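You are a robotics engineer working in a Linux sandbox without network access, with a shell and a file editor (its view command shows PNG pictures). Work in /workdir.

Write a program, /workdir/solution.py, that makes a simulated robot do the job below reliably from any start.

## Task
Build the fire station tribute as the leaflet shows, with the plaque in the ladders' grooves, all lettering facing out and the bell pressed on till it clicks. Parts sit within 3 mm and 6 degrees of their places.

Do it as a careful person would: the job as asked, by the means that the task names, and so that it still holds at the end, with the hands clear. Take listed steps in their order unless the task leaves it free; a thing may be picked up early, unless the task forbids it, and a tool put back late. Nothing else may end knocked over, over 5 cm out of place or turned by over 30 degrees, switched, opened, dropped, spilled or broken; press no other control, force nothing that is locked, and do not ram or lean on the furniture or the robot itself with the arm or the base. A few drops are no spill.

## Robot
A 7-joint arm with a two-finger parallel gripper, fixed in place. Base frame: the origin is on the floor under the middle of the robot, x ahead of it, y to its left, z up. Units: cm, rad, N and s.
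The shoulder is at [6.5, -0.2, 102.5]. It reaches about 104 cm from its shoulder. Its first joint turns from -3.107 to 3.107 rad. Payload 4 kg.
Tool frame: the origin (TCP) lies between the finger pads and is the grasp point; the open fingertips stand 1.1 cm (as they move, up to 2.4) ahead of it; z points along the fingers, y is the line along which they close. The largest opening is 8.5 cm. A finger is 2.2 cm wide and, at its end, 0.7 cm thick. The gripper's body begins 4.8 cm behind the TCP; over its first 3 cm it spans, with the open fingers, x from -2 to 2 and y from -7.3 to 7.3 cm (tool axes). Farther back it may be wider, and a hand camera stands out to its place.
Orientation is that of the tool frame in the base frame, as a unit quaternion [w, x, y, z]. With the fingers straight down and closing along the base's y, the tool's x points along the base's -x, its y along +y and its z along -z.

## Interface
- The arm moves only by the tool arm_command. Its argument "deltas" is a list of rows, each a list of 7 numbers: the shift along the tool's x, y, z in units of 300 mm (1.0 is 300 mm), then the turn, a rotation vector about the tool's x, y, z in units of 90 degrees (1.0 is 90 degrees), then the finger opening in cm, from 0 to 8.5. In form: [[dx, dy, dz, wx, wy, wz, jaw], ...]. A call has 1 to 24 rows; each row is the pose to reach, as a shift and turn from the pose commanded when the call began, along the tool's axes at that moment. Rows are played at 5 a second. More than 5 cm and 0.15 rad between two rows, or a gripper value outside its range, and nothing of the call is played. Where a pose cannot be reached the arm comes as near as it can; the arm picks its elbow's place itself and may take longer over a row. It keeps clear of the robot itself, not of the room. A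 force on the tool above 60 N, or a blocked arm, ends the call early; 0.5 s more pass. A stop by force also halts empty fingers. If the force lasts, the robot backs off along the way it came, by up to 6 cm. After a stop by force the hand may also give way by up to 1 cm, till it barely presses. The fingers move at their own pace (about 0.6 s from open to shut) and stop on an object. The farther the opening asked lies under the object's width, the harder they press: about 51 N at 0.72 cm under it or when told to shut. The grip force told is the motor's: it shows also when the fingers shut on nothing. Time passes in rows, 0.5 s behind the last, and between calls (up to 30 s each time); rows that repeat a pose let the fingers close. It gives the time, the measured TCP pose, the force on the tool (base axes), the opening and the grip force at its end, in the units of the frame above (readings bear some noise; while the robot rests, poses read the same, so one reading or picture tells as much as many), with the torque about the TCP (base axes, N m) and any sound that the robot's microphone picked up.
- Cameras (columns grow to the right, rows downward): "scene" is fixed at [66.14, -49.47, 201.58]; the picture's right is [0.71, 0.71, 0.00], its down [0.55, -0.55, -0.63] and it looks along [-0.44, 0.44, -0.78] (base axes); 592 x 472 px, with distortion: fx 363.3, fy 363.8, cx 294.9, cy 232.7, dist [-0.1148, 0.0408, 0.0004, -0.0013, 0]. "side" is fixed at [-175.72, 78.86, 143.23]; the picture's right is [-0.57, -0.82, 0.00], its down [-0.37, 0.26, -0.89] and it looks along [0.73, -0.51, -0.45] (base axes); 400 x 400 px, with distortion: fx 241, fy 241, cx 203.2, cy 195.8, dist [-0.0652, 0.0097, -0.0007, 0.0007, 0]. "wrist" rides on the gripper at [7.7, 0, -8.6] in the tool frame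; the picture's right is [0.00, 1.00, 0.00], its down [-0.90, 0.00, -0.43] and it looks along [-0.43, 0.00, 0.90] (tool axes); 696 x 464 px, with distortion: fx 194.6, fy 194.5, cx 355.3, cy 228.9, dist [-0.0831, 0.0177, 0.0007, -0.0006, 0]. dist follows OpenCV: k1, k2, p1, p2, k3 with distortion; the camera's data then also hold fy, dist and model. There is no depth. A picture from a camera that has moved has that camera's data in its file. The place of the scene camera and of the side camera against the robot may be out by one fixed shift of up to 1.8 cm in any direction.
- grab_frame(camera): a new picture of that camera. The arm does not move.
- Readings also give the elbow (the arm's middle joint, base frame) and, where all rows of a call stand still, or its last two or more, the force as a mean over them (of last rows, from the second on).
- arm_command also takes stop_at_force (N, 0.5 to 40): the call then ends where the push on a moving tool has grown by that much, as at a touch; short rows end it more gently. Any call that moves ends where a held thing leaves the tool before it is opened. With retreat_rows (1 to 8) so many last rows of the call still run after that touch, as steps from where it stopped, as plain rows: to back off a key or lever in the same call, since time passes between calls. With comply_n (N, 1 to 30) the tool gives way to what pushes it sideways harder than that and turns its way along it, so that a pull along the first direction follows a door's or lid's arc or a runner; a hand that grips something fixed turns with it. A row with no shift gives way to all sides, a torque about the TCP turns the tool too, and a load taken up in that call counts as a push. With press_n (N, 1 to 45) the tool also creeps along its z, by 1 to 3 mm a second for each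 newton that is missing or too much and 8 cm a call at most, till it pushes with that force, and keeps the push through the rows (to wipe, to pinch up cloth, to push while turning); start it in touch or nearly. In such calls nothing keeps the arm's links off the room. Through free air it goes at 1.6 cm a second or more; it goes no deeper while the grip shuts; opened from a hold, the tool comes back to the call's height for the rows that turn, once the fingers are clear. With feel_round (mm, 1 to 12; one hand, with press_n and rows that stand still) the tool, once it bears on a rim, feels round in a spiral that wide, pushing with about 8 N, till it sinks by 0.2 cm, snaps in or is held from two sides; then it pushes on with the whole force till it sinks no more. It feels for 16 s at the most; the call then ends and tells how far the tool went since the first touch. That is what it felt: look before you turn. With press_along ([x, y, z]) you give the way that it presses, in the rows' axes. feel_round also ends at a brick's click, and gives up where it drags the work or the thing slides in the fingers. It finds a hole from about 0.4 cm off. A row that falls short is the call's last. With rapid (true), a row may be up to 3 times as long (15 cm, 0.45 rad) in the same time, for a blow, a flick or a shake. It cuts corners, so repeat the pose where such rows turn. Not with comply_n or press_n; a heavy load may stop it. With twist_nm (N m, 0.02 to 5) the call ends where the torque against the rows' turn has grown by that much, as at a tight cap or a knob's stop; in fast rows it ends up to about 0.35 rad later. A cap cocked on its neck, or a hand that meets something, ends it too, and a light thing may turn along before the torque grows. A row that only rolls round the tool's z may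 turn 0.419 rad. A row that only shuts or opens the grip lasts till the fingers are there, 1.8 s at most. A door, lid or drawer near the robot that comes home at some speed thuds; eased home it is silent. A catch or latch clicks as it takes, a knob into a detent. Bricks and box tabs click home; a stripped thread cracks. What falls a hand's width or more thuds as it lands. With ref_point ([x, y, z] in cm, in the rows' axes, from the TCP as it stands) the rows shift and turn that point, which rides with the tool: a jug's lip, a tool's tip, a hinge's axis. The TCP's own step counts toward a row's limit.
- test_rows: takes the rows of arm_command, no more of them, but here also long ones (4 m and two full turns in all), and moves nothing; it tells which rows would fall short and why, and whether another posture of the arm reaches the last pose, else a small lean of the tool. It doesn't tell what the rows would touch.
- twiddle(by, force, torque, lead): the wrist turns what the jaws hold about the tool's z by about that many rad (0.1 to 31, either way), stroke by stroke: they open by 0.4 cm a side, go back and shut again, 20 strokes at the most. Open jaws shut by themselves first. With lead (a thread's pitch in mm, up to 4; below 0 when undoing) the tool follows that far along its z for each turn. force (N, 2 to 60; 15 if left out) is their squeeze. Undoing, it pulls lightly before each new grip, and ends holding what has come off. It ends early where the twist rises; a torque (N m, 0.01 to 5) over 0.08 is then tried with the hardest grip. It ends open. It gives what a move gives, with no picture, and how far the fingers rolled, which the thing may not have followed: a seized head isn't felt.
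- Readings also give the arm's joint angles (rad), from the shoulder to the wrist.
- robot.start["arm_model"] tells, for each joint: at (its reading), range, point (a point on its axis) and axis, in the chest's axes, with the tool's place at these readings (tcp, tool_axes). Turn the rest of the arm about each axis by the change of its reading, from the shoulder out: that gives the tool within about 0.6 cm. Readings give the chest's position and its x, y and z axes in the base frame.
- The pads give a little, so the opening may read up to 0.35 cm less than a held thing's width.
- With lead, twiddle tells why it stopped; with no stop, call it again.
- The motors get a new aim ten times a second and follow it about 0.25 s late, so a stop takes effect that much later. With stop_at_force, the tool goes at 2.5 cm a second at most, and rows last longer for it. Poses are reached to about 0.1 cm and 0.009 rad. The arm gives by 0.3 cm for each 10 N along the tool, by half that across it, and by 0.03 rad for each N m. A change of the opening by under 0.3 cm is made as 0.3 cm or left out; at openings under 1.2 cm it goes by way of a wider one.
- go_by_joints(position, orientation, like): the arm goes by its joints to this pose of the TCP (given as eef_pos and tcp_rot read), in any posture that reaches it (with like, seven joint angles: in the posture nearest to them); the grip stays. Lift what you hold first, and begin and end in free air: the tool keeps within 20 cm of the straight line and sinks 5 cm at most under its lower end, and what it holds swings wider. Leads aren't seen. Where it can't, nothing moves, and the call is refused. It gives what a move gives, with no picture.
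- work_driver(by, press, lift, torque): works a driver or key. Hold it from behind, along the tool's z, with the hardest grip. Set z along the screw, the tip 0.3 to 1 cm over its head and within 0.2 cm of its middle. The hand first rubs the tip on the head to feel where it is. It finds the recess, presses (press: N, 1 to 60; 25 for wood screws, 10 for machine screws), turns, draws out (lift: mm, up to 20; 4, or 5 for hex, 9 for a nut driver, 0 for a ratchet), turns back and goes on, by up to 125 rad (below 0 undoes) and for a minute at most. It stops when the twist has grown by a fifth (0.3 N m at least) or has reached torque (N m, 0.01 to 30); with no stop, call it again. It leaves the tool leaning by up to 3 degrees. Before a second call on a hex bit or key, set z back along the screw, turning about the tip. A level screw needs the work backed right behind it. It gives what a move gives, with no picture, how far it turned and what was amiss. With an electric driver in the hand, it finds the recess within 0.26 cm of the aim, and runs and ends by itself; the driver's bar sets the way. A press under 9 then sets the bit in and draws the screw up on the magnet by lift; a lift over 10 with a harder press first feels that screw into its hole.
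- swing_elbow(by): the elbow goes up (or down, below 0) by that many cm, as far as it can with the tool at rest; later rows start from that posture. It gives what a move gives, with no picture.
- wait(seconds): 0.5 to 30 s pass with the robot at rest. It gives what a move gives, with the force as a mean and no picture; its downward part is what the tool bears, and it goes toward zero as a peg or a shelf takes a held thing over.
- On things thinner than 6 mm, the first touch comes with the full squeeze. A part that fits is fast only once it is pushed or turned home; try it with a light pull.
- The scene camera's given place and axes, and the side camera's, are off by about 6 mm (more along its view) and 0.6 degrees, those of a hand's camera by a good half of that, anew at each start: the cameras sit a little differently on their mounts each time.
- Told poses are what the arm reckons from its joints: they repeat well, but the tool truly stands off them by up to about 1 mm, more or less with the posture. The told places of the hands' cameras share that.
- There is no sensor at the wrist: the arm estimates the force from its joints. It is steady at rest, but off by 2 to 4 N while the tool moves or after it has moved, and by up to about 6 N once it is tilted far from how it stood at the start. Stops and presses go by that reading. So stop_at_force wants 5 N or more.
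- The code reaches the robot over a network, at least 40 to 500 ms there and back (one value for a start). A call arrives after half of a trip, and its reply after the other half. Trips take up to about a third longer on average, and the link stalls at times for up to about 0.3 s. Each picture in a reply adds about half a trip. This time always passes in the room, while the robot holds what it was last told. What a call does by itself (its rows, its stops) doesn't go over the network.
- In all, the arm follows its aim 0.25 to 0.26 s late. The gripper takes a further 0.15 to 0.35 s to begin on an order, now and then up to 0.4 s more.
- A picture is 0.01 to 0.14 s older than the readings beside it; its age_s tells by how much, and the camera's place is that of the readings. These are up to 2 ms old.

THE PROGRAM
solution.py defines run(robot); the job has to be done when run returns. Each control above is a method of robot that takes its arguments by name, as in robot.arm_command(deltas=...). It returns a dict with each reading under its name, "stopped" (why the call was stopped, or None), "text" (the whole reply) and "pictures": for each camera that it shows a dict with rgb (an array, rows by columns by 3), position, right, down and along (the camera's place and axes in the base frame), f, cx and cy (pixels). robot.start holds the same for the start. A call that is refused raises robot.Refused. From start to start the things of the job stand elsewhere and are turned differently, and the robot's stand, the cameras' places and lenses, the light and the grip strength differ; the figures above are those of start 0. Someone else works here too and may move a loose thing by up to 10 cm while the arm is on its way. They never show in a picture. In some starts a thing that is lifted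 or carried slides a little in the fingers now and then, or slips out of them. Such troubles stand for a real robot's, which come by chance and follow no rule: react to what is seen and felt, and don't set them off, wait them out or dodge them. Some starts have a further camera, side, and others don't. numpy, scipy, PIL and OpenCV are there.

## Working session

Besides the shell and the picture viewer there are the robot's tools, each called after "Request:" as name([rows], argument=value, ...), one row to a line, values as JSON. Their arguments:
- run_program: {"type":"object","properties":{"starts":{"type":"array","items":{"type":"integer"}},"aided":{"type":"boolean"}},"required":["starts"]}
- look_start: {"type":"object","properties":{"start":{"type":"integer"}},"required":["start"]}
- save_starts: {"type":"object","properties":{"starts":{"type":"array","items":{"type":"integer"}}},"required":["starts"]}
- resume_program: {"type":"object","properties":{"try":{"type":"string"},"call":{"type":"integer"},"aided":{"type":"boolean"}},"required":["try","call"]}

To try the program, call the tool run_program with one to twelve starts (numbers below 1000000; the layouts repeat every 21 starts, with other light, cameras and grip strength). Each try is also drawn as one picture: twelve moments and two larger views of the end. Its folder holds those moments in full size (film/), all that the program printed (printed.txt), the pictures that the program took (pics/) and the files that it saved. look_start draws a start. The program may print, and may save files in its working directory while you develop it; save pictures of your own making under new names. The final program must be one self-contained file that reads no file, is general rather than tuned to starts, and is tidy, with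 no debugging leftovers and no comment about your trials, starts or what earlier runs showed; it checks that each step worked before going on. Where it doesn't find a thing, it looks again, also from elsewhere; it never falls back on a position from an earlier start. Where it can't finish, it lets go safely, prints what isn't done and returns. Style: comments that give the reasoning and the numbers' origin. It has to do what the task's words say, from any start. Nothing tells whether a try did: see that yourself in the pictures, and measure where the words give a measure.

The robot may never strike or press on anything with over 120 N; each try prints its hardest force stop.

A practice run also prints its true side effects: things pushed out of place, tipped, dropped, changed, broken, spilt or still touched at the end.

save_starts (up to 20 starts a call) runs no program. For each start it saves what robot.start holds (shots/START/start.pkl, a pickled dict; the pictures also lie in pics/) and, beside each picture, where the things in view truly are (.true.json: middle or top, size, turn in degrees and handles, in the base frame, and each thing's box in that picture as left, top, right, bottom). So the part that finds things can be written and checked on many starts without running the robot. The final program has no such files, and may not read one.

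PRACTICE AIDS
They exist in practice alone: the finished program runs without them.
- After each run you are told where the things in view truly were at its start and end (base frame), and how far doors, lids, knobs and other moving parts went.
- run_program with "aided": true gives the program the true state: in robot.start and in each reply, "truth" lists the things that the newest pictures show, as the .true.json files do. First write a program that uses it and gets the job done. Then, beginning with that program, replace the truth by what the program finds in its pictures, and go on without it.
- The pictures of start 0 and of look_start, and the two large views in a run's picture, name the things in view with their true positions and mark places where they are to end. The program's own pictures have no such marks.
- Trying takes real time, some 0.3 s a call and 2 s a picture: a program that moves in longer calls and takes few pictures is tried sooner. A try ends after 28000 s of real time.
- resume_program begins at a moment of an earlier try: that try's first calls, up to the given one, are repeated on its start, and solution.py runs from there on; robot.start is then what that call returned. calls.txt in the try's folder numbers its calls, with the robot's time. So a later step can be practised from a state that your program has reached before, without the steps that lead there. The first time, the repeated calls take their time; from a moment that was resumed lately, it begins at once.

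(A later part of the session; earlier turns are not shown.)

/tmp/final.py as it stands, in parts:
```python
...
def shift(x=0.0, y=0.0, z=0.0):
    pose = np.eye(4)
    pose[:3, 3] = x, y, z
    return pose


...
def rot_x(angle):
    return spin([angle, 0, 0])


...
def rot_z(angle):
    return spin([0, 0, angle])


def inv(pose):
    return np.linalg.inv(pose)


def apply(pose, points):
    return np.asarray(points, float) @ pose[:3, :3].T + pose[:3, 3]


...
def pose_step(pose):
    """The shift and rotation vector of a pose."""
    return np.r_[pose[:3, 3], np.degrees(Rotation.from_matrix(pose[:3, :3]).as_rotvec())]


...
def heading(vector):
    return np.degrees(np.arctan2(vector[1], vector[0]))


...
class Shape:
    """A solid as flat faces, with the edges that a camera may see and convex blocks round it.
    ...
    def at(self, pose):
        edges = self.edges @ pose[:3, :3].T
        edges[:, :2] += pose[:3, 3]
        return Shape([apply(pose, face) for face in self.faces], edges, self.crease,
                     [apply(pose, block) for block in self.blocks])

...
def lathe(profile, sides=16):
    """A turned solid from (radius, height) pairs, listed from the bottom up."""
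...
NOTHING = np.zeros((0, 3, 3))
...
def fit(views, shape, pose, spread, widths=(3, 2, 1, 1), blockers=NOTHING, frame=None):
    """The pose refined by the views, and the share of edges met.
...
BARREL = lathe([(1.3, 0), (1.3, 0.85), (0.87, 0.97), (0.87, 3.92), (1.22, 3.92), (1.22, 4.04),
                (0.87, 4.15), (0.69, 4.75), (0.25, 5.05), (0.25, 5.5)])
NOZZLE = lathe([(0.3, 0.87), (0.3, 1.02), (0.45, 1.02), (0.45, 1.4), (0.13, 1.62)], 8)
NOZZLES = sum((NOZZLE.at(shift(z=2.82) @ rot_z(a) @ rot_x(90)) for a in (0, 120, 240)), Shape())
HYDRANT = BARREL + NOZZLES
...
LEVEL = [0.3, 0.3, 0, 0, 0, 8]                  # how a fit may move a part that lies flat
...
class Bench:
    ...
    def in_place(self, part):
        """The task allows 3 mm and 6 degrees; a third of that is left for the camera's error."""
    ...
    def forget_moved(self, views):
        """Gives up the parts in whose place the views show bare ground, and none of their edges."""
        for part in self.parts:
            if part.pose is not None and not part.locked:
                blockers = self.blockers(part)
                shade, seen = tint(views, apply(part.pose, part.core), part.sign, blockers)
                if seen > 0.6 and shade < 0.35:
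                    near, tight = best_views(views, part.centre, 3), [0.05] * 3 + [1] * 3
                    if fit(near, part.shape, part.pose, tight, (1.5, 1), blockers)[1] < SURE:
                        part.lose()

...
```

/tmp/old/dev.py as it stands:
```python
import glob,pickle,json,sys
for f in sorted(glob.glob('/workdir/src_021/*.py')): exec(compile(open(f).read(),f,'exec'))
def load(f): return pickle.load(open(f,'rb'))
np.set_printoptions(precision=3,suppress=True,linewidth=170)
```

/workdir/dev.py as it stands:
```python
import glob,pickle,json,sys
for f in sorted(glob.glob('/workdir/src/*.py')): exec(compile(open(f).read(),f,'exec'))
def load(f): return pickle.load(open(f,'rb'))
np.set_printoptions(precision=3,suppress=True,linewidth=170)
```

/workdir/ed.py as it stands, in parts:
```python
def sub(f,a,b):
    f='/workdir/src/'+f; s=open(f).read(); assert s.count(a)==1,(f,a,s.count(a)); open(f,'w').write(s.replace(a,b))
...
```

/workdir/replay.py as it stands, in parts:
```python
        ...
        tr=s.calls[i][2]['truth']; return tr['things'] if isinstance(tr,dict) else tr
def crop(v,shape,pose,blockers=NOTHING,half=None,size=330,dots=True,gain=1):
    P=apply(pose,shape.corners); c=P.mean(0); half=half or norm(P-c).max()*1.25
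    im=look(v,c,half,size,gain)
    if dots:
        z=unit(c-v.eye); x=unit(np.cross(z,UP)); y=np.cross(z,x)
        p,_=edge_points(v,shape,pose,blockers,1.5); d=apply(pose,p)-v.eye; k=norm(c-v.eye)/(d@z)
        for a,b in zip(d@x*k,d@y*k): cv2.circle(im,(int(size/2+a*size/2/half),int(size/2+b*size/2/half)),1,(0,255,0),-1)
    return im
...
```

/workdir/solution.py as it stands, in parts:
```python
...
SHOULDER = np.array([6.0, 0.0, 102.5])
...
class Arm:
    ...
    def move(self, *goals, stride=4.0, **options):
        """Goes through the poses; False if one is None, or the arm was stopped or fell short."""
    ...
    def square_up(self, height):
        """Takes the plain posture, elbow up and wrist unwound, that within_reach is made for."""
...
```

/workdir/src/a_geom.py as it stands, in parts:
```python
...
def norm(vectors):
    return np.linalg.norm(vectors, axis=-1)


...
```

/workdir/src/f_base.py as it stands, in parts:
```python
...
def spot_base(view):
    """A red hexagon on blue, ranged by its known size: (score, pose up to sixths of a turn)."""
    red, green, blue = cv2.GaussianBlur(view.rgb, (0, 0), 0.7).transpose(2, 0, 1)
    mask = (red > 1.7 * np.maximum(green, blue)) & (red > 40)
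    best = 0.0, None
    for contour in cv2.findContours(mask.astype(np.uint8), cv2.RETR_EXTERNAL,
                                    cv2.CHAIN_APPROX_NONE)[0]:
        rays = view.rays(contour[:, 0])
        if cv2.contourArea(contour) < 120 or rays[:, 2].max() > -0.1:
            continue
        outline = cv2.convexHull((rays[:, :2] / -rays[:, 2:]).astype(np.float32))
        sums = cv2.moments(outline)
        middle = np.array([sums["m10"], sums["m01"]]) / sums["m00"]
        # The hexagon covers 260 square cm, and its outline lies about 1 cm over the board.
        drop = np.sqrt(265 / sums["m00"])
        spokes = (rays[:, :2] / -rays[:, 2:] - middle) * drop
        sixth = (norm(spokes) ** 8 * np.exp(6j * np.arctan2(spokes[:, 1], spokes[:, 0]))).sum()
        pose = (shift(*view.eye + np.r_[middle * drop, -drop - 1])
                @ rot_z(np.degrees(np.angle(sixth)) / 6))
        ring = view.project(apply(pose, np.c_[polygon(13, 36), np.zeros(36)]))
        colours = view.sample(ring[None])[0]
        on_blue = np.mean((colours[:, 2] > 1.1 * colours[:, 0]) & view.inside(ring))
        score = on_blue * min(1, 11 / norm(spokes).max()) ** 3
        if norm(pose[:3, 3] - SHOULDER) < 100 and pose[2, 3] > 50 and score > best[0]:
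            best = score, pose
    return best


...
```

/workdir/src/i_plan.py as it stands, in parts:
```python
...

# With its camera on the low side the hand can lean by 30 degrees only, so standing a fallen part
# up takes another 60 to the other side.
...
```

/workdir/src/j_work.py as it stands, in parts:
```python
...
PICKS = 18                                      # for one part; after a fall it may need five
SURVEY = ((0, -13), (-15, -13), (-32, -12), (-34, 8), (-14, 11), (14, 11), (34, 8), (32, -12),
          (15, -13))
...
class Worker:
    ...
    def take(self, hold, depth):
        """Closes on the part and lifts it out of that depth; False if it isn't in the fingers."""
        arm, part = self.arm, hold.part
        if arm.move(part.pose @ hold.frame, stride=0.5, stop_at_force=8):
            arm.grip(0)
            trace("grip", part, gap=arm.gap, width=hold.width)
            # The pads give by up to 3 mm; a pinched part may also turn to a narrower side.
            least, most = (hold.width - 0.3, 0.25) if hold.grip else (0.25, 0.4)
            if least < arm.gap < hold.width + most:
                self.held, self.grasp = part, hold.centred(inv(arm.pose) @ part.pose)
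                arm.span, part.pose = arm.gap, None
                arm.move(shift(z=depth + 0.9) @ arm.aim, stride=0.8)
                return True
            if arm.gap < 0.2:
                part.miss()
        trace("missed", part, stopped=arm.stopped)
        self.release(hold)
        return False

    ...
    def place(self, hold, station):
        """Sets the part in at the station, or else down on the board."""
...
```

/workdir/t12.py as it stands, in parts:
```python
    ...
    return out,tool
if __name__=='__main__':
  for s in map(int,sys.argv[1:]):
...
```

View /workdir/pics/tmp.png

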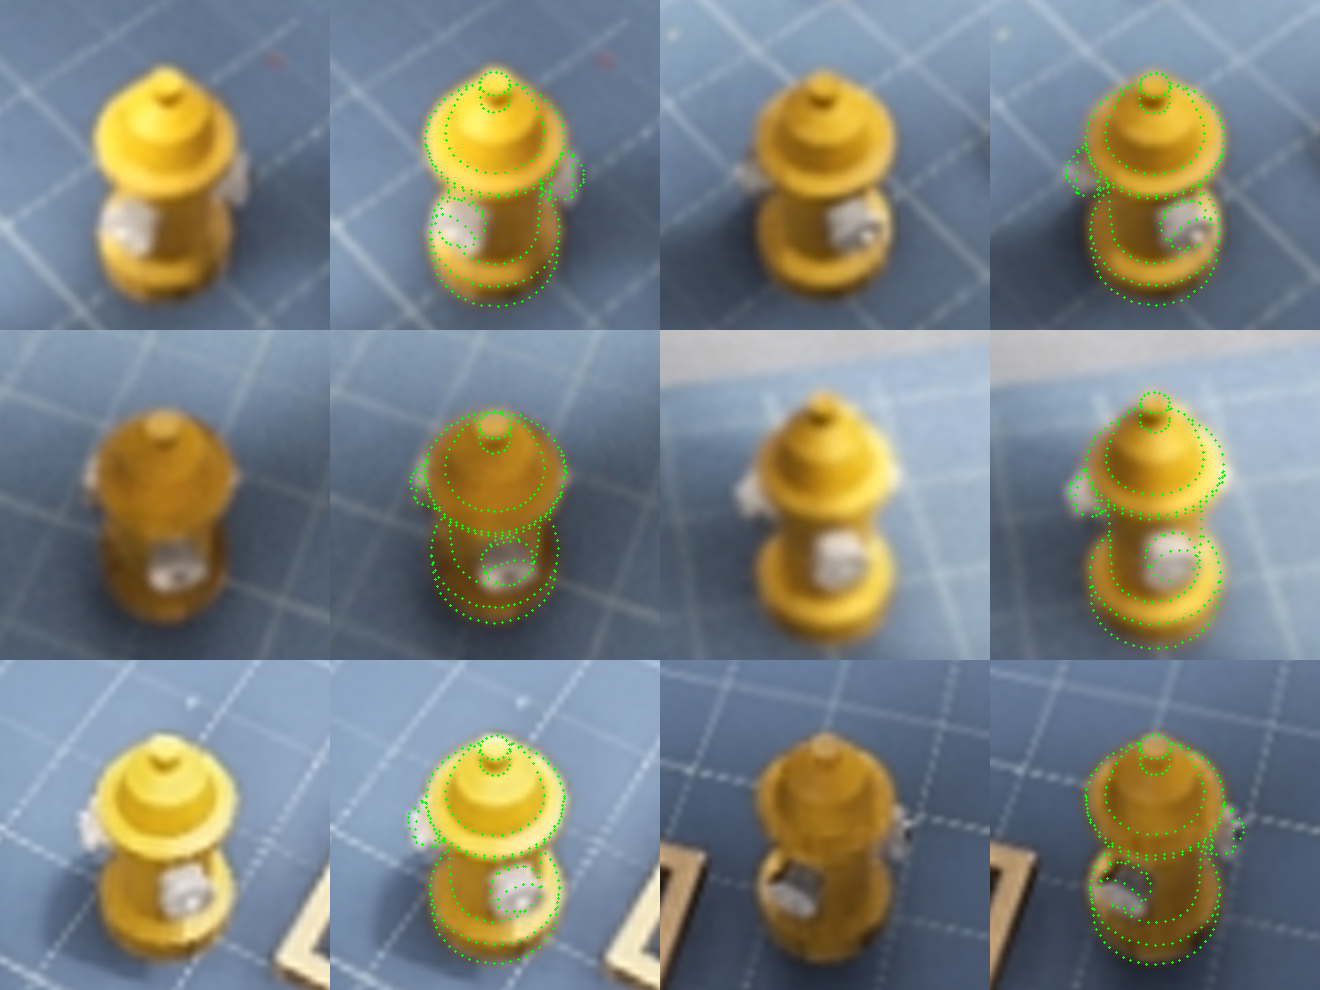

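```bash
cd /workdir && cat > t21.py <<'E'
from replay import *
D=load('hyd.pkl')
for d in D:
    for v in d['views']: v.rgb=v.rgb.astype(np.float32)
    d['true']=d['pose']@rot_z(-((heading(d['pose'][:3,0])-d['yaw']+60)%120-60))
def model(r0=.3,a=1.02,r=.45,b=1.4,tr=.13,c=1.62,z=2.82,sides=8):
    n=lathe([(r0,.87),(r0,a),(r,a),(r,b),(tr,c)],sides)
    return BARREL+sum((n.at(shift(z=z)@rot_z(k)@rot_x(90)) for k in (0,120,240)),Shape())
def errs(shape,kind,single=False):
    out=[]
    for d in D:
        if d['kind']!=kind: continue
        bl=d['blockers'] if kind=='seated' else NOTHING
        for vs in ([[v] for v in d['views']] if single else [d['views']]):
            p,met=fit(vs,shape,d['pose'],[.02,.02,0,0,0,8] if single else LEVEL,(2,1,1),bl)
            ang=(heading(apply(inv(d['true']),vs[0].eye))+90+60)%120-60
            out.append((pose_step(inv(d['true'])@p)[5],met,ang))
    return np.array(out)
if __name__=='__main__':
    e=errs(model(),'loose',True)
    for lo in range(-60,60,15):
        k=(e[:,2]>=lo)&(e[:,2]<lo+15)
        if k.any(): print(lo,k.sum(),e[k,0].mean().round(1),e[k,0].std().round(1))
    def rep(**k):
        e=errs(model(**k),'loose'); print(k,'mean %.1f rms %.2f max %.1f met %.3f'%(e[:,0].mean(),np.sqrt((e[:,0]**2).mean()),np.abs(e[:,0]).max(),e[:,1].mean()),flush=True)
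    rep()
    for k in [dict(a=.9),dict(a=.95,b=1.33,c=1.55),dict(b=1.3,c=1.5),dict(b=1.3,c=1.32),dict(b=1.4,c=1.42),dict(r=.5),dict(r=.4),dict(z=2.7),dict(z=2.95),dict(r0=.44),dict(sides=12)]: rep(**k)
E
time python t21.py
```

```text
-60 2 -0.5 1.0
-45 2 0.0 4.4
-30 27 -2.4 1.5
-15 4 -1.9 1.4
0 2 -1.2 1.2
15 3 -0.4 4.4
30 24 -1.8 2.5
{} mean -2.0 rms 2.75 max 4.8 met 0.569
{'a': 0.9} mean -1.9 rms 2.76 max 4.3 met 0.573
{'a': 0.95, 'b': 1.33, 'c': 1.55} mean -2.5 rms 3.42 max 6.1 met 0.561
{'b': 1.3, 'c': 1.5} mean -2.7 rms 3.61 max 6.2 met 0.548
{'b': 1.3, 'c': 1.32} mean -2.9 rms 3.71 max 5.9 met 0.548
{'b': 1.4, 'c': 1.42} mean -1.9 rms 2.71 max 5.1 met 0.561
{'r': 0.5} mean -1.5 rms 2.12 max 4.6 met 0.570
{'r': 0.4} mean -1.8 rms 3.20 max 6.9 met 0.562
{'z': 2.7} mean -1.7 rms 2.07 max 4.0 met 0.561
{'z': 2.95} mean -1.9 rms 2.88 max 5.3 met 0.561
{'r0': 0.44} mean -2.0 rms 2.47 max 4.2 met 0.562
{'sides': 12} mean -1.7 rms 2.31 max 3.8 met 0.570
real	0m19.203s
user	0m29.177s
sys	0m7.933s
```

```bash
cd /workdir && cat > q.py <<'E'
from t21 import *
def rep(k,show=True):
    e=errs(model(**k),'loose'); s=errs(model(**k),'seated')
    f=lambda e:'mean %.1f rms %.2f max %.1f met %.3f'%(e[:,0].mean(),np.sqrt((e[:,0]**2).mean()),np.abs(e[:,0]).max(),e[:,1].mean())
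    print({a:round(b,2) for a,b in k.items()},f(e),'|',f(s),flush=True)
    return e[:,1].mean()+s[:,1].mean()
k=dict(r0=.3,a=1.02,r=.45,b=1.4,tr=.13,c=1.62,z=2.82,sides=12); best=rep(k)
import io,contextlib
for step in (.06,.04):
    for name in ('b','c','r','z','a','tr','r0'):
        for sg in (1,-1):
            moved=False
            while True:
                t=dict(k); t[name]+=sg*step
                if not(.88<t['a']<t['b']<t['c'] and t['tr']>.03): break
                buf=io.StringIO()
                with contextlib.redirect_stdout(buf): v=rep(t)
                if v<=best: break
                best,k,moved=v,t,True; print(buf.getvalue(),end='',flush=True)
            if moved: break
E
time timeout 560 python q.py
```

```text
{'r0': 0.3, 'a': 1.02, 'r': 0.45, 'b': 1.4, 'tr': 0.13, 'c': 1.62, 'z': 2.82, 'sides': 12} mean -1.7 rms 2.31 max 3.8 met 0.570 | mean -0.6 rms 1.28 max 2.8 met 0.534
{'r0': 0.3, 'a': 1.02, 'r': 0.45, 'b': 1.46, 'tr': 0.13, 'c': 1.62, 'z': 2.82, 'sides': 12} mean -1.4 rms 1.89 max 3.4 met 0.581 | mean -0.2 rms 0.88 max 1.9 met 0.553
{'r0': 0.3, 'a': 1.02, 'r': 0.51, 'b': 1.46, 'tr': 0.13, 'c': 1.62, 'z': 2.82, 'sides': 12} mean -0.4 rms 1.33 max 3.2 met 0.581 | mean 0.2 rms 1.00 max 2.7 met 0.558
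{'r0': 0.3, 'a': 1.02, 'r': 0.51, 'b': 1.46, 'tr': 0.13, 'c': 1.62, 'z': 2.76, 'sides': 12} mean -0.6 rms 1.23 max 3.0 met 0.580 | mean 0.2 rms 0.72 max 1.8 met 0.560
{'r0': 0.3, 'a': 0.96, 'r': 0.51, 'b': 1.46, 'tr': 0.13, 'c': 1.62, 'z': 2.76, 'sides': 12} mean -0.5 rms 1.20 max 3.4 met 0.583 | mean 0.2 rms 0.73 max 1.9 met 0.566
{'r0': 0.3, 'a': 0.96, 'r': 0.51, 'b': 1.46, 'tr': 0.07, 'c': 1.62, 'z': 2.76, 'sides': 12} mean -0.5 rms 1.21 max 3.5 met 0.585 | mean 0.2 rms 0.71 max 1.8 met 0.568
{'r0': 0.36, 'a': 0.96, 'r': 0.51, 'b': 1.46, 'tr': 0.07, 'c': 1.62, 'z': 2.76, 'sides': 12} mean -0.4 rms 1.07 max 2.9 met 0.586 | mean 0.2 rms 0.68 max 1.8 met 0.569
{'r0': 0.42, 'a': 0.96, 'r': 0.51, 'b': 1.46, 'tr': 0.07, 'c': 1.62, 'z': 2.76, 'sides': 12} mean -0.3 rms 0.94 max 2.3 met 0.587 | mean 0.1 rms 0.68 max 1.7 met 0.570
{'r0': 0.42, 'a': 0.96, 'r': 0.51, 'b': 1.46, 'tr': 0.03, 'c': 1.62, 'z': 2.76, 'sides': 12} mean -0.3 rms 0.93 max 2.4 met 0.587 | mean 0.1 rms 0.67 max 1.7 met 0.570
real	2m37.380s
user	3m26.131s
sys	1m43.888s
```

```bash
cd /workdir && grep ' moved ' runs/02[0-7]*/log.txt | grep -v ladder | cut -c6-90 | sed 's#/log.txt:##; s/  */ /g' | paste - - | column -t -s$'\t'
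```

```text
bash: column: command not found
```

```bash
cd /workdir && grep ' moved ' runs/02[0-7]*/log.txt | grep -v ladder | cut -c6-110 | sed 's#/log.txt:##; s/  */ /g'
```

```text
023_start27 336 black name p moved shade=0.21 seen=1.3
023_start27 360 black name p moved shade=0.27 seen=1.39
024_start54 40 hydrant moved shade=0.0 seen=2.0
026_start64 496 hydrant moved shade=0.02 seen=1.0
026_start66 254 hydrant moved shade=0.05 seen=6.1
```

```bash
cd /workdir && cat > q.py <<'E'
from ed import *
sub('c_parts.py','lathe([(0.3, 0.87), (0.3, 1.02), (0.45, 1.02), (0.45, 1.4), (0.13, 1.62)], 8)','lathe([(0.42, 0.87), (0.42, 0.96), (0.51, 0.96), (0.51, 1.46), (0.07, 1.62)], 12)')
sub('c_parts.py','shift(z=2.82)','shift(z=2.76)')
sub('h_bench.py','''                if seen > 0.6 and shade < 0.35:
''','''                # The red base shows through a ladder, and is mirrored in a dark plate.
                if seen > 0.6 and shade < (0.1 if self.in_place(part) else 0.35):
''')
E
python q.py; sed -i 's/# The red base shows through a ladder, and is mirrored in a dark plate./# From afar, a thin part hardly stands out against the red base./' src/h_bench.py
python fin.py /tmp/final.py; ./mk.sh "rec.py sab.py" "sabotage('slide', only=4, seed=3)"
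```

```text
unused def run
2224 lines
```

Request:
run_program(starts=[68,70,71,72,74,75], aided=true)

```text
start 68: the program ran to its end; ended at 1231 s after 565 calls; force stops 0; side effects: none; picture: runs/028_start68/film.png
truly, at the start (base frame, cm): black name plate middle [30.3, 59.3, 76.4], turned -45.0 degrees; gold name plate middle [20.4, 49.4, 76.4], turned -45.0 degrees; white name plate middle [25.3, 54.3, 76.4], turned -45.0 degrees; gold number two block middle [42.2, 20.6, 75.6], turned -2.0 degrees; grooved model ladder middle [61.4, 33.8, 79.7], turned -45.0 degrees; grooved model ladder middle [66.7, 28.5, 79.7], turned -45.0 degrees; finished plaque middle [57.8, 24.6, 78.6], turned -45.0 degrees; red top beam middle [57.8, 28.6, 75.9], turned -43.0 degrees; yellow model hydrant middle [19.5, 41.5, 77.6], turned -38.0 degrees; gold model bell middle [47.4, 18.0, 76.3], turned 36.0 degrees
truly, at the end (base frame, cm): black name plate middle [38.1, 44.6, 76.9], turned -105.0 degrees; gold name plate middle [40.1, 37.3, 76.9], turned -45.0 degrees; white name plate middle [47.5, 35.3, 76.9], turned 15.0 degrees; gold number two block middle [41.3, 40.8, 78.2], turned -45.0 degrees; gold number four block middle [43.7, 38.5, 78.2], turned -44.0 degrees; grooved model ladder middle [43.8, 46.5, 81.3], turned -44.0 degrees; grooved model ladder middle [49.4, 41.0, 81.3], turned 135.0 degrees; finished plaque middle [46.6, 43.9, 81.6], turned -45.0 degrees; red top beam middle [46.6, 43.8, 86.5], turned 135.0 degrees; yellow model hydrant middle [40.4, 44.9, 80.0], turned -46.0 degrees; gold model bell middle [46.6, 43.8, 88.3], turned 33.0 degrees; large red hexagon base middle [45.5, 42.7, 76.4], turned -45.0 degrees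; leaflet middle [62.8, 59.1, 87.3], turned -46.0 degrees; blue project board middle [42.6, 39.8, 75.1], turned -45.0 degrees
The tribute is built.
cpu 124 {'dropped': 1, 'gauge': 2, 'feel': 1, 'square': 1, 'plan': 13}

start 70: the program ran to its end; ended at 1641 s after 682 calls; force stops 0; side effects: none; picture: runs/028_start70/film.png
truly, at the start (base frame, cm): black name plate middle [30.3, 52.2, 76.4], turned -45.0 degrees; white name plate middle [25.3, 47.2, 76.4], turned -45.0 degrees; gold number two block middle [23.4, 53.4, 75.6], turned -116.0 degrees; gold number four block middle [41.8, 11.1, 75.6], turned -165.0 degrees; grooved model ladder middle [61.4, 26.7, 79.7], turned -45.0 degrees; grooved model ladder middle [66.7, 21.4, 79.7], turned -45.0 degrees; finished plaque middle [57.8, 17.5, 78.6], turned -45.0 degrees; red top beam middle [36.7, 20.0, 75.9], turned -44.0 degrees; yellow model hydrant middle [36.5, 56.0, 77.6], turned 86.0 degrees; gold model bell middle [54.0, 7.4, 76.3], turned -138.0 degrees
truly, at the end (base frame, cm): black name plate middle [38.1, 37.5, 76.9], turned -105.0 degrees; gold name plate middle [40.1, 30.1, 76.9], turned -45.0 degrees; white name plate middle [47.4, 28.2, 76.9], turned 15.0 degrees; gold number two block middle [41.3, 33.7, 78.2], turned -45.0 degrees; gold number four block middle [43.6, 31.4, 78.2], turned -45.0 degrees; grooved model ladder middle [43.8, 39.4, 81.3], turned -45.0 degrees; grooved model ladder middle [49.3, 33.9, 81.3], turned 135.0 degrees; finished plaque middle [46.5, 36.5, 81.6], turned -45.0 degrees; red top beam middle [46.5, 36.7, 86.5], turned -45.0 degrees; yellow model hydrant middle [40.6, 37.9, 80.0], turned 76.0 degrees; gold model bell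 middle [46.5, 36.7, 88.3], turned -83.0 degrees; large red hexagon base middle [45.4, 35.5, 76.4], turned -45.0 degrees; blue project board middle [42.6, 32.8, 75.1], turned -45.0 degrees; leaflet middle [65.9, 53.7, 87.3], turned -50.0 degrees
truly, parts that move: brown kit box inner wall turns from 90 (shut) to 0 (open) degrees: -0 at the start, -0 to -0 on the way, -0 at the end; brown kit box left front ear turns from 90 (shut) to 0 (open) degrees: -0 at the start, -0 to -0 on the way, -0 at the end
The tribute is built.
cpu 185 {'dropped': 1, 'gauge': 4, 'feel': 2, 'plan': 14}

start 71: the program ran to its end; ended at 1213 s after 545 calls; force stops 0; side effects: none; picture: runs/028_start71/film.png
truly, at the start (base frame, cm): black name plate middle [44.4, 59.3, 76.4], turned -45.0 degrees; gold name plate middle [34.5, 49.4, 76.4], turned -45.0 degrees; white name plate middle [39.5, 54.3, 76.4], turned -45.0 degrees; gold number two block middle [35.8, 53.0, 75.6], turned -43.0 degrees; gold number four block middle [69.6, 11.7, 75.6], turned -162.0 degrees; grooved model ladder middle [75.5, 33.8, 79.7], turned -45.0 degrees; grooved model ladder middle [80.8, 28.5, 79.7], turned -45.0 degrees; finished plaque middle [72.0, 24.6, 78.6], turned -45.0 degrees; red top beam middle [62.9, 16.5, 75.9], turned 45.0 degrees; yellow model hydrant middle [50.6, 25.2, 77.6], turned -153.0 degrees; gold model bell middle [57.8, 18.5, 76.3], turned -67.0 degrees
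truly, at the end (base frame, cm): black name plate middle [52.3, 44.6, 76.9], turned -105.0 degrees; gold name plate middle [54.2, 37.3, 76.9], turned -45.0 degrees; white name plate middle [61.5, 35.3, 76.9], turned 15.0 degrees; gold number two block middle [55.5, 40.8, 78.2], turned -45.0 degrees; gold number four block middle [57.8, 38.6, 78.2], turned -45.0 degrees; grooved model ladder middle [58.0, 46.5, 81.3], turned -45.0 degrees; grooved model ladder middle [63.5, 41.0, 81.3], turned 135.0 degrees; finished plaque middle [60.7, 43.7, 81.6], turned -45.0 degrees; red top beam middle [60.8, 43.8, 86.5], turned -45.0 degrees; yellow model hydrant middle [54.6, 45.1, 80.0], turned -164.0 degrees; gold model bell middle [60.8, 43.8, 88.3], turned -79.0 degrees; large red hexagon base middle [59.6, 42.6, 76.4], turned -45.0 degrees; blue project board middle [56.8, 39.8, 75.1], turned -45.0 degrees; leaflet middle [77.6, 63.8, 87.3], turned -41.0 degrees
The tribute is built.
cpu 152 {'gauge': 1, 'missed': 1, 'square': 2, 'plan': 14}

start 72: the program ran to its end; ended at 1026 s after 489 calls; force stops 0; side effects: none; picture: runs/028_start72/film.png
truly, at the start (base frame, cm): black name plate middle [26.7, 62.8, 76.4], turned -45.0 degrees; gold name plate middle [16.8, 52.9, 76.4], turned -45.0 degrees; white name plate middle [21.8, 57.8, 76.4], turned -45.0 degrees; gold number two block middle [31.9, 56.3, 75.6], turned 26.0 degrees; gold number four block middle [53.8, 21.0, 75.6], turned -54.0 degrees; grooved model ladder middle [57.8, 37.3, 79.7], turned -45.0 degrees; grooved model ladder middle [63.1, 32.0, 79.7], turned -45.0 degrees; finished plaque middle [54.3, 28.2, 78.6], turned -45.0 degrees; red top beam middle [31.3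, 35.6, 75.9], turned -45.0 degrees; yellow model hydrant middle [14.3, 64.1, 77.6], turned -11.0 degrees; gold model bell middle [60.9, 20.9, 76.3], turned 85.0 degrees; blue project board middle [39.1, 43.4, 75.1], turned -45.0 degrees; large red hexagon base middle [41.9, 46.2, 76.4], turned -45.0 degrees
truly, at the end (base frame, cm): black name plate middle [34.6, 48.1, 76.9], turned -105.0 degrees; gold name plate middle [36.6, 40.8, 76.9], turned -45.0 degrees; white name plate middle [43.9, 38.9, 76.9], turned 16.0 degrees; gold number two block middle [37.9, 44.3, 78.2], turned -45.0 degrees; gold number four block middle [40.2, 42.1, 78.2], turned -45.0 degrees; grooved model ladder middle [40.3, 50.1, 81.3], turned -45.0 degrees; grooved model ladder middle [45.8, 44.6, 81.3], turned 135.0 degrees; finished plaque middle [43.1, 47.3, 81.6], turned -45.0 degrees; red top beam middle [43.1, 47.3, 86.5], turned -45.0 degrees; yellow model hydrant middle [36.8, 48.5, 80.0], turned -45.0 degrees; gold model bell middle [43.1, 47.3, 88.3], turned 142.0 degrees; large red hexagon base middle [41.9, 46.2, 76.4], turned -45.0 degrees; blue project board middle [39.1, 43.4, 75.1], turned -45.0 degrees; leaflet middle [63.4, 60.6, 87.3], turned -40.0 degrees
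truly, parts that move: brown kit box inner wall turns from 90 (shut) to 0 (open) degrees: -0 at the start, -0 to -0 on the way, -0 at the end; brown kit box left front ear turns from 90 (shut) to 0 (open) degrees: -0 at the start, -0 to -0 on the way, -0 at the end
The tribute is built.
cpu 101 {'gauge': 2, 'feel': 1, 'plan': 11}

start 74: the program ran to its end; ended at 1314 s after 593 calls; force stops 0; side effects: none; picture: runs/028_start74/film.png
truly, at the start (base frame, cm): black name plate middle [30.3, 59.3, 76.4], turned -45.0 degrees; gold name plate middle [20.4, 49.4, 76.4], turned -45.0 degrees; white name plate middle [25.3, 54.3, 76.4], turned -45.0 degrees; gold number two block middle [26.6, 44.4, 75.6], turned 33.0 degrees; gold number four block middle [30.3, 31.0, 75.6], turned -46.0 degrees; grooved model ladder middle [61.4, 33.8, 79.7], turned -45.0 degrees; grooved model ladder middle [66.7, 28.5, 79.7], turned -45.0 degrees; finished plaque middle [57.8, 24.6, 78.6], turned -45.0 degrees; red top beam middle [63.7, 23.3, 75.9], turned -47.0 degrees; yellow model hydrant middle [22.3, 60.6, 77.6], turned -64.0 degrees; gold model bell middle [45.0, 14.7, 76.3], turned -98.0 degrees; blue project board middle [42.6, 39.8, 75.1], turned -45.0 degrees; large red hexagon base middle [45.5, 42.6, 76.4], turned -45.0 degrees
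truly, at the end (base frame, cm): black name plate middle [38.1, 44.6, 76.9], turned -105.0 degrees; gold name plate middle [40.1, 37.2, 76.9], turned -45.0 degrees; white name plate middle [47.4, 35.3, 76.9], turned 15.0 degrees; gold number two block middle [41.3, 40.8, 78.2], turned -45.0 degrees; gold number four block middle [43.6, 38.5, 78.2], turned -44.0 degrees; grooved model ladder middle [43.8, 46.5, 81.3], turned -45.0 degrees; grooved model ladder middle [49.4, 41.0, 81.3], turned 135.0 degrees; finished plaque middle [46.6, 43.8, 81.6], turned -45.0 degrees; red top beam middle [46.6, 43.8, 86.5], turned 135.0 degrees; yellow model hydrant middle [40.4, 44.8, 80.0], turned -45.0 degrees; gold model bell middle [46.6, 43.8, 88.3], turned -76.0 degrees; large red hexagon base middle [45.5, 42.6, 76.4], turned -45.0 degrees; blue project board middle [42.6, 39.8, 75.1], turned -45.0 degrees; leaflet middle [64.8, 60.3, 87.3], turned -49.0 degrees
The tribute is built.
cpu 104 {'gauge': 1, 'feel': 1, 'plan': 11}

start 75: the program ran to its end; ended at 1193 s after 561 calls; force stops 0; side effects: none; picture: runs/028_start75/film.png
truly, at the start (base frame, cm): black name plate middle [33.8, 62.8, 76.4], turned -45.0 degrees; gold name plate middle [23.9, 52.9, 76.4], turned -45.0 degrees; white name plate middle [28.8, 57.8, 76.4], turned -45.0 degrees; gold number two block middle [23.1, 46.3, 75.6], turned -143.0 degrees; gold number four block middle [69.9, 20.6, 75.6], turned -171.0 degrees; grooved model ladder middle [64.9, 37.3, 79.7], turned -45.0 degrees; grooved model ladder middle [70.2, 32.0, 79.7], turned -45.0 degrees; finished plaque middle [61.4, 28.2, 78.6], turned -45.0 degrees; red top beam middle [54.0, 14.3, 75.9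], turned 143.0 degrees; yellow model hydrant middle [36.7, 52.6, 77.6], turned -134.0 degrees; gold model bell middle [38.7, 33.9, 76.3], turned -129.0 degrees; blue project board middle [46.2, 43.4, 75.1], turned -45.0 degrees; large red hexagon base middle [49.0, 46.2, 76.4], turned -45.0 degrees
truly, at the end (base frame, cm): black name plate middle [41.7, 48.2, 76.9], turned -105.0 degrees; gold name plate middle [43.6, 40.8, 76.9], turned -45.0 degrees; white name plate middle [51.0, 38.9, 76.9], turned 15.0 degrees; gold number two block middle [44.9, 44.3, 78.2], turned -45.0 degrees; gold number four block middle [47.2, 42.0, 78.2], turned -45.0 degrees; grooved model ladder middle [47.4, 50.1, 81.3], turned -45.0 degrees; grooved model ladder middle [52.9, 44.6, 81.3], turned 135.0 degrees; finished plaque middle [50.2, 47.3, 81.6], turned -45.0 degrees; red top beam middle [50.2, 47.4, 86.5], turned 135.0 degrees; yellow model hydrant middle [44.0, 48.8, 80.0], turned -165.0 degrees; gold model bell middle [50.2, 47.4, 88.3], turned -151.0 degrees; large red hexagon base middle [49.0, 46.2, 76.4], turned -45.0 degrees; blue project board middle [46.2, 43.4, 75.1], turned -45.0 degrees; leaflet middle [66.9, 65.0, 87.3], turned -46.0 degrees
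The tribute is built.
cpu 118 {'dropped': 1, 'gauge': 2, 'feel': 2, 'plan': 12}
```

```bash
cd /workdir && python brief.py 028; rm -rf src_028; cp -r src src_028; python fin.py solution.py && python -c "import solution" && grep -n -i 'trace\|sabot\|pickle\|open(\|print(\|truth\|trial\|start' solution.py | grep -v 'start,\|start)\|start\.\|start\[' | cut -c1-140; head -30 solution.py; sed -n '/# The whole job/,$p' solution.py
```

```text
028_start68 base yaw -45.0 OK
028_start70 base yaw -45.0 OK
028_start71 base yaw -45.0 OK
028_start72 base yaw -45.0 OK
028_start74 base yaw -45.0 OK
028_start75 base yaw -45.0 OK
unused def run
2224 lines
131:        planes, starts = self.planes
133:        return np.maximum.reduceat(heights, starts).min(0)
1385:                # Right matches come to over 0.75, given a start for the ladder's open shape.
1693:    start = Station(part.pose, seat[1] if seat else 0.0, shunned=part.shunned)
2082:        aim = start = arm.pose
2212:        print("Nothing is built: can't find the base.")
2220:        print("The tribute is built.")
2223:        print(f"Stopped: {reason}. Not done, or not checked: {', '.join(left)}.")
"""Builds the fire station tribute, going by the hand camera and by touch.

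The fixed cameras only show roughly where the red base is.  The hand camera is calibrated on the
base, and then looks over the board.  Each part has a small solid model whose edges are fitted to
close pictures, which is fine enough for slots with under a millimetre of play.

The parts go in in the leaflet's order.  For each, a planner finds a hold that has room both where
the part is and at its place, with stops on the way if it has to be turned over.  The part is
lowered to a touch, and the work goes on only once it has been seen in its place.  What has been
moved or has fallen is searched for, and taken from wherever it lies.
"""

from functools import cached_property, lru_cache
from itertools import islice, product

import cv2
import numpy as np
from scipy.spatial import ConvexHull
from scipy.spatial.transform import Rotation

# ---------------------------------------------------------------------------------------------
# Poses are 4 x 4 matrices.  Lengths are in cm, and angles in degrees unless they are called rad.
# ---------------------------------------------------------------------------------------------

UP = np.array([0.0, 0.0, 1.0])
SAME = np.eye(4)


def shift(x=0.0, y=0.0, z=0.0):
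    pose = np.eye(4)
    # The whole job

    def carry(self, hold, start, end):
        """One pick, which brings a part to its place or to a stop on the way there."""
        arm, bench, part = self.arm, self.bench, hold.part
        part.confirmed, part.picks = False, part.picks + 1
        if part.picks > PICKS:
            raise Stuck(f"too many tries with the {part.name}")
        part.shunned.append(start.pose @ hold.frame)
        try:
            if self.pick(hold, start):
                part.shunned, part.absent = [], []
                self.place(hold, end)
        except Dropped:
            self.release(hold)
            part.lose()
            bench.doubt()
        # Leaning far can leave the elbow or the wrist wound up.
        if np.abs(arm.joints[[2, 4]]).max() > 45:
            arm.square_up(bench.board[2, 3] + 32)
        if part.pose is None:
            self.survey()

    def advance(self, part):
        """Moves the part on; if no pick fits, or they keep failing, neighbours go aside first."""
        bench = self.bench
        for _ in range(6):
            leg = plan(bench, part, bench.astray(part))
            hemmed_in = leg is None or len(part.shunned) > 4
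            other = bench.topmost(hemmed_in and obstacle(bench, part) or part)
            if other is not part:
                if other.shape is BELL and self.done(other):
                    break                       # it would take the beam along
                self.locate(other)
                leg, part.shunned = plan(bench, other, True), []
            if leg is None:
                break
            self.carry(*leg)
            if other is part:
                return
            self.locate(part)
        raise Stuck(f"found no way to move the {part.name}")

    def done(self, part):
        if part.shape is BELL:
            return self.clicked and self.bench.seat_of(part, part.pose) is not None
        return self.bench.in_place(part)

    def build(self):
        """Always works on the first part that hasn't been seen in its place, till none is left."""
        bench = self.bench
        for _ in range(ROUNDS):
            waiting = [part for part in bench.parts if not part.confirmed]
            if not waiting:
                return
            # What has fallen on to the base may hide or block the others, so it comes off first.
            part = next(filter(bench.astray, waiting), waiting[0])
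            self.locate(part)
            if not self.done(part) and part.apart(part.pose, bench.home(part)) < 1.5:
                # It isn't pulled out again without a second look, from another side.
                self.locate(part, -1)
            part.confirmed = self.done(part)
            if not part.confirmed:
                self.advance(part)
        raise Stuck("too many tries")

    def withdraw(self):
        """Puts down what is still held, right where it is, and takes the hand out of the way."""
        arm = self.arm
        if self.held:
            arm.span = None
            arm.move(shift(z=self.bench.board[2, 3] - arm.aim[2, 3]) @ arm.aim, stride=0.5,
                     stop_at_force=6)
            arm.grip(arm.gap + 1)
        self.rise(24)


def set_to_work(arm, pictures):
    """Finds the base and calibrates the hand camera on it."""
    arm.square_up(110)
    hints = sorted((spot_base(View(picture)) for picture in pictures), key=lambda hint: -hint[0])
    spots, level = [pose[:3, 3] for score, pose in hints if score > 0.3], arm.pose[2, 3]
    for _ in range(3):
        base = find_base(arm, spots, level)
        if base is not None:
            offset, base, met = calibrate(calibration_views(arm, base), base)
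            worker = Worker(arm, Bench(base), offset)
            if met > 0.45:
                return worker
            worker.rise(24)
    return None


def run(robot):
    worker = set_to_work(Arm(robot), robot.start["pictures"].values())
    if worker is None:
        print("Nothing is built: can't find the base.")
        return
    try:
        worker.survey(first=True)
        worker.build()
        # Later steps may have disturbed earlier ones, so these are looked at once more.
        worker.bench.doubt()
        worker.build()
        print("The tribute is built.")
    except Exception as reason:                 # whatever it is, the hand must let go and clear
        left = [part.name for part in worker.bench.parts if not part.confirmed]
        print(f"Stopped: {reason}. Not done, or not checked: {', '.join(left)}.")
    worker.withdraw()
```

```bash
cd /workdir && cat > q.py <<'E'
from ed import *
sub('a_geom.py','''The parts go in in the leaflet's order.  For each, a planner finds a hold that has room both where
the part is and at its place, with stops on the way if it has to be turned over.  The part is
lowered to a touch, and the work goes on only once it has been seen in its place.  What has been
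moved or has fallen is searched for, and taken from wherever it lies.''','''The parts are added in the leaflet's order.  For each, a planner finds a hold that has room both
where the part is and at its place, with stops on the way if it has to be turned over.  The part
is lowered to a touch, and the work goes on only once it has been seen in its place.  What has
been moved or has fallen is searched for, and taken from wherever it lies.''')
sub('h_bench.py','''# Right matches come to over 0.75, given a start for the ladder's open shape.''','''# Right matches come to over 0.75; the open ladder fills no hull, so gets a bonus.''')
sub('f_base.py','''        if norm(pose[:3, 3] - SHOULDER) < 100 and''','''        # It has to be within the arm's reach, and on a table rather than on the floor.
        if norm(pose[:3, 3] - SHOULDER) < 100 and''')
sub('i_plan.py','''# With its camera on the low side the hand can lean''','''# Costs only rank the choices; a lean of 30 degrees counts about 1.
# With its camera on the low side the hand can lean''')
sub('j_work.py','''SURVEY = (''','''# Points round the 76 x 33 cm board, from above which every place on it shows from several sides.
SURVEY = (''')
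sub('j_work.py','''        arm, part = self.arm, hold.part
        if arm.move(part.pose @ hold.frame''','''        arm, part = self.arm, hold.part
        # The force reads up to 4 N off while the tool moves, so no stop is set under 6 N.
        if arm.move(part.pose @ hold.frame''')
sub('j_work.py','''    arm.square_up(110)
''','''    arm.square_up(SHOULDER[2] + 7.5)            # above the shoulder, the hand is clear of the table
''')
sub('j_work.py','''            if met > 0.45:
                return worker''','''            if met > 0.45:                      # a right calibration meets about 0.6 of the edges
                return worker''')
E
python q.py && python fin.py solution.py && python -c "import solution" && rm -rf src_final && cp -r src src_final && cp solution.py final_v1.txt && md5sum solution.py
```

```text
unused def run
2228 lines
b5ac20e3d80ca415218d7dc761ca499a  solution.py
```

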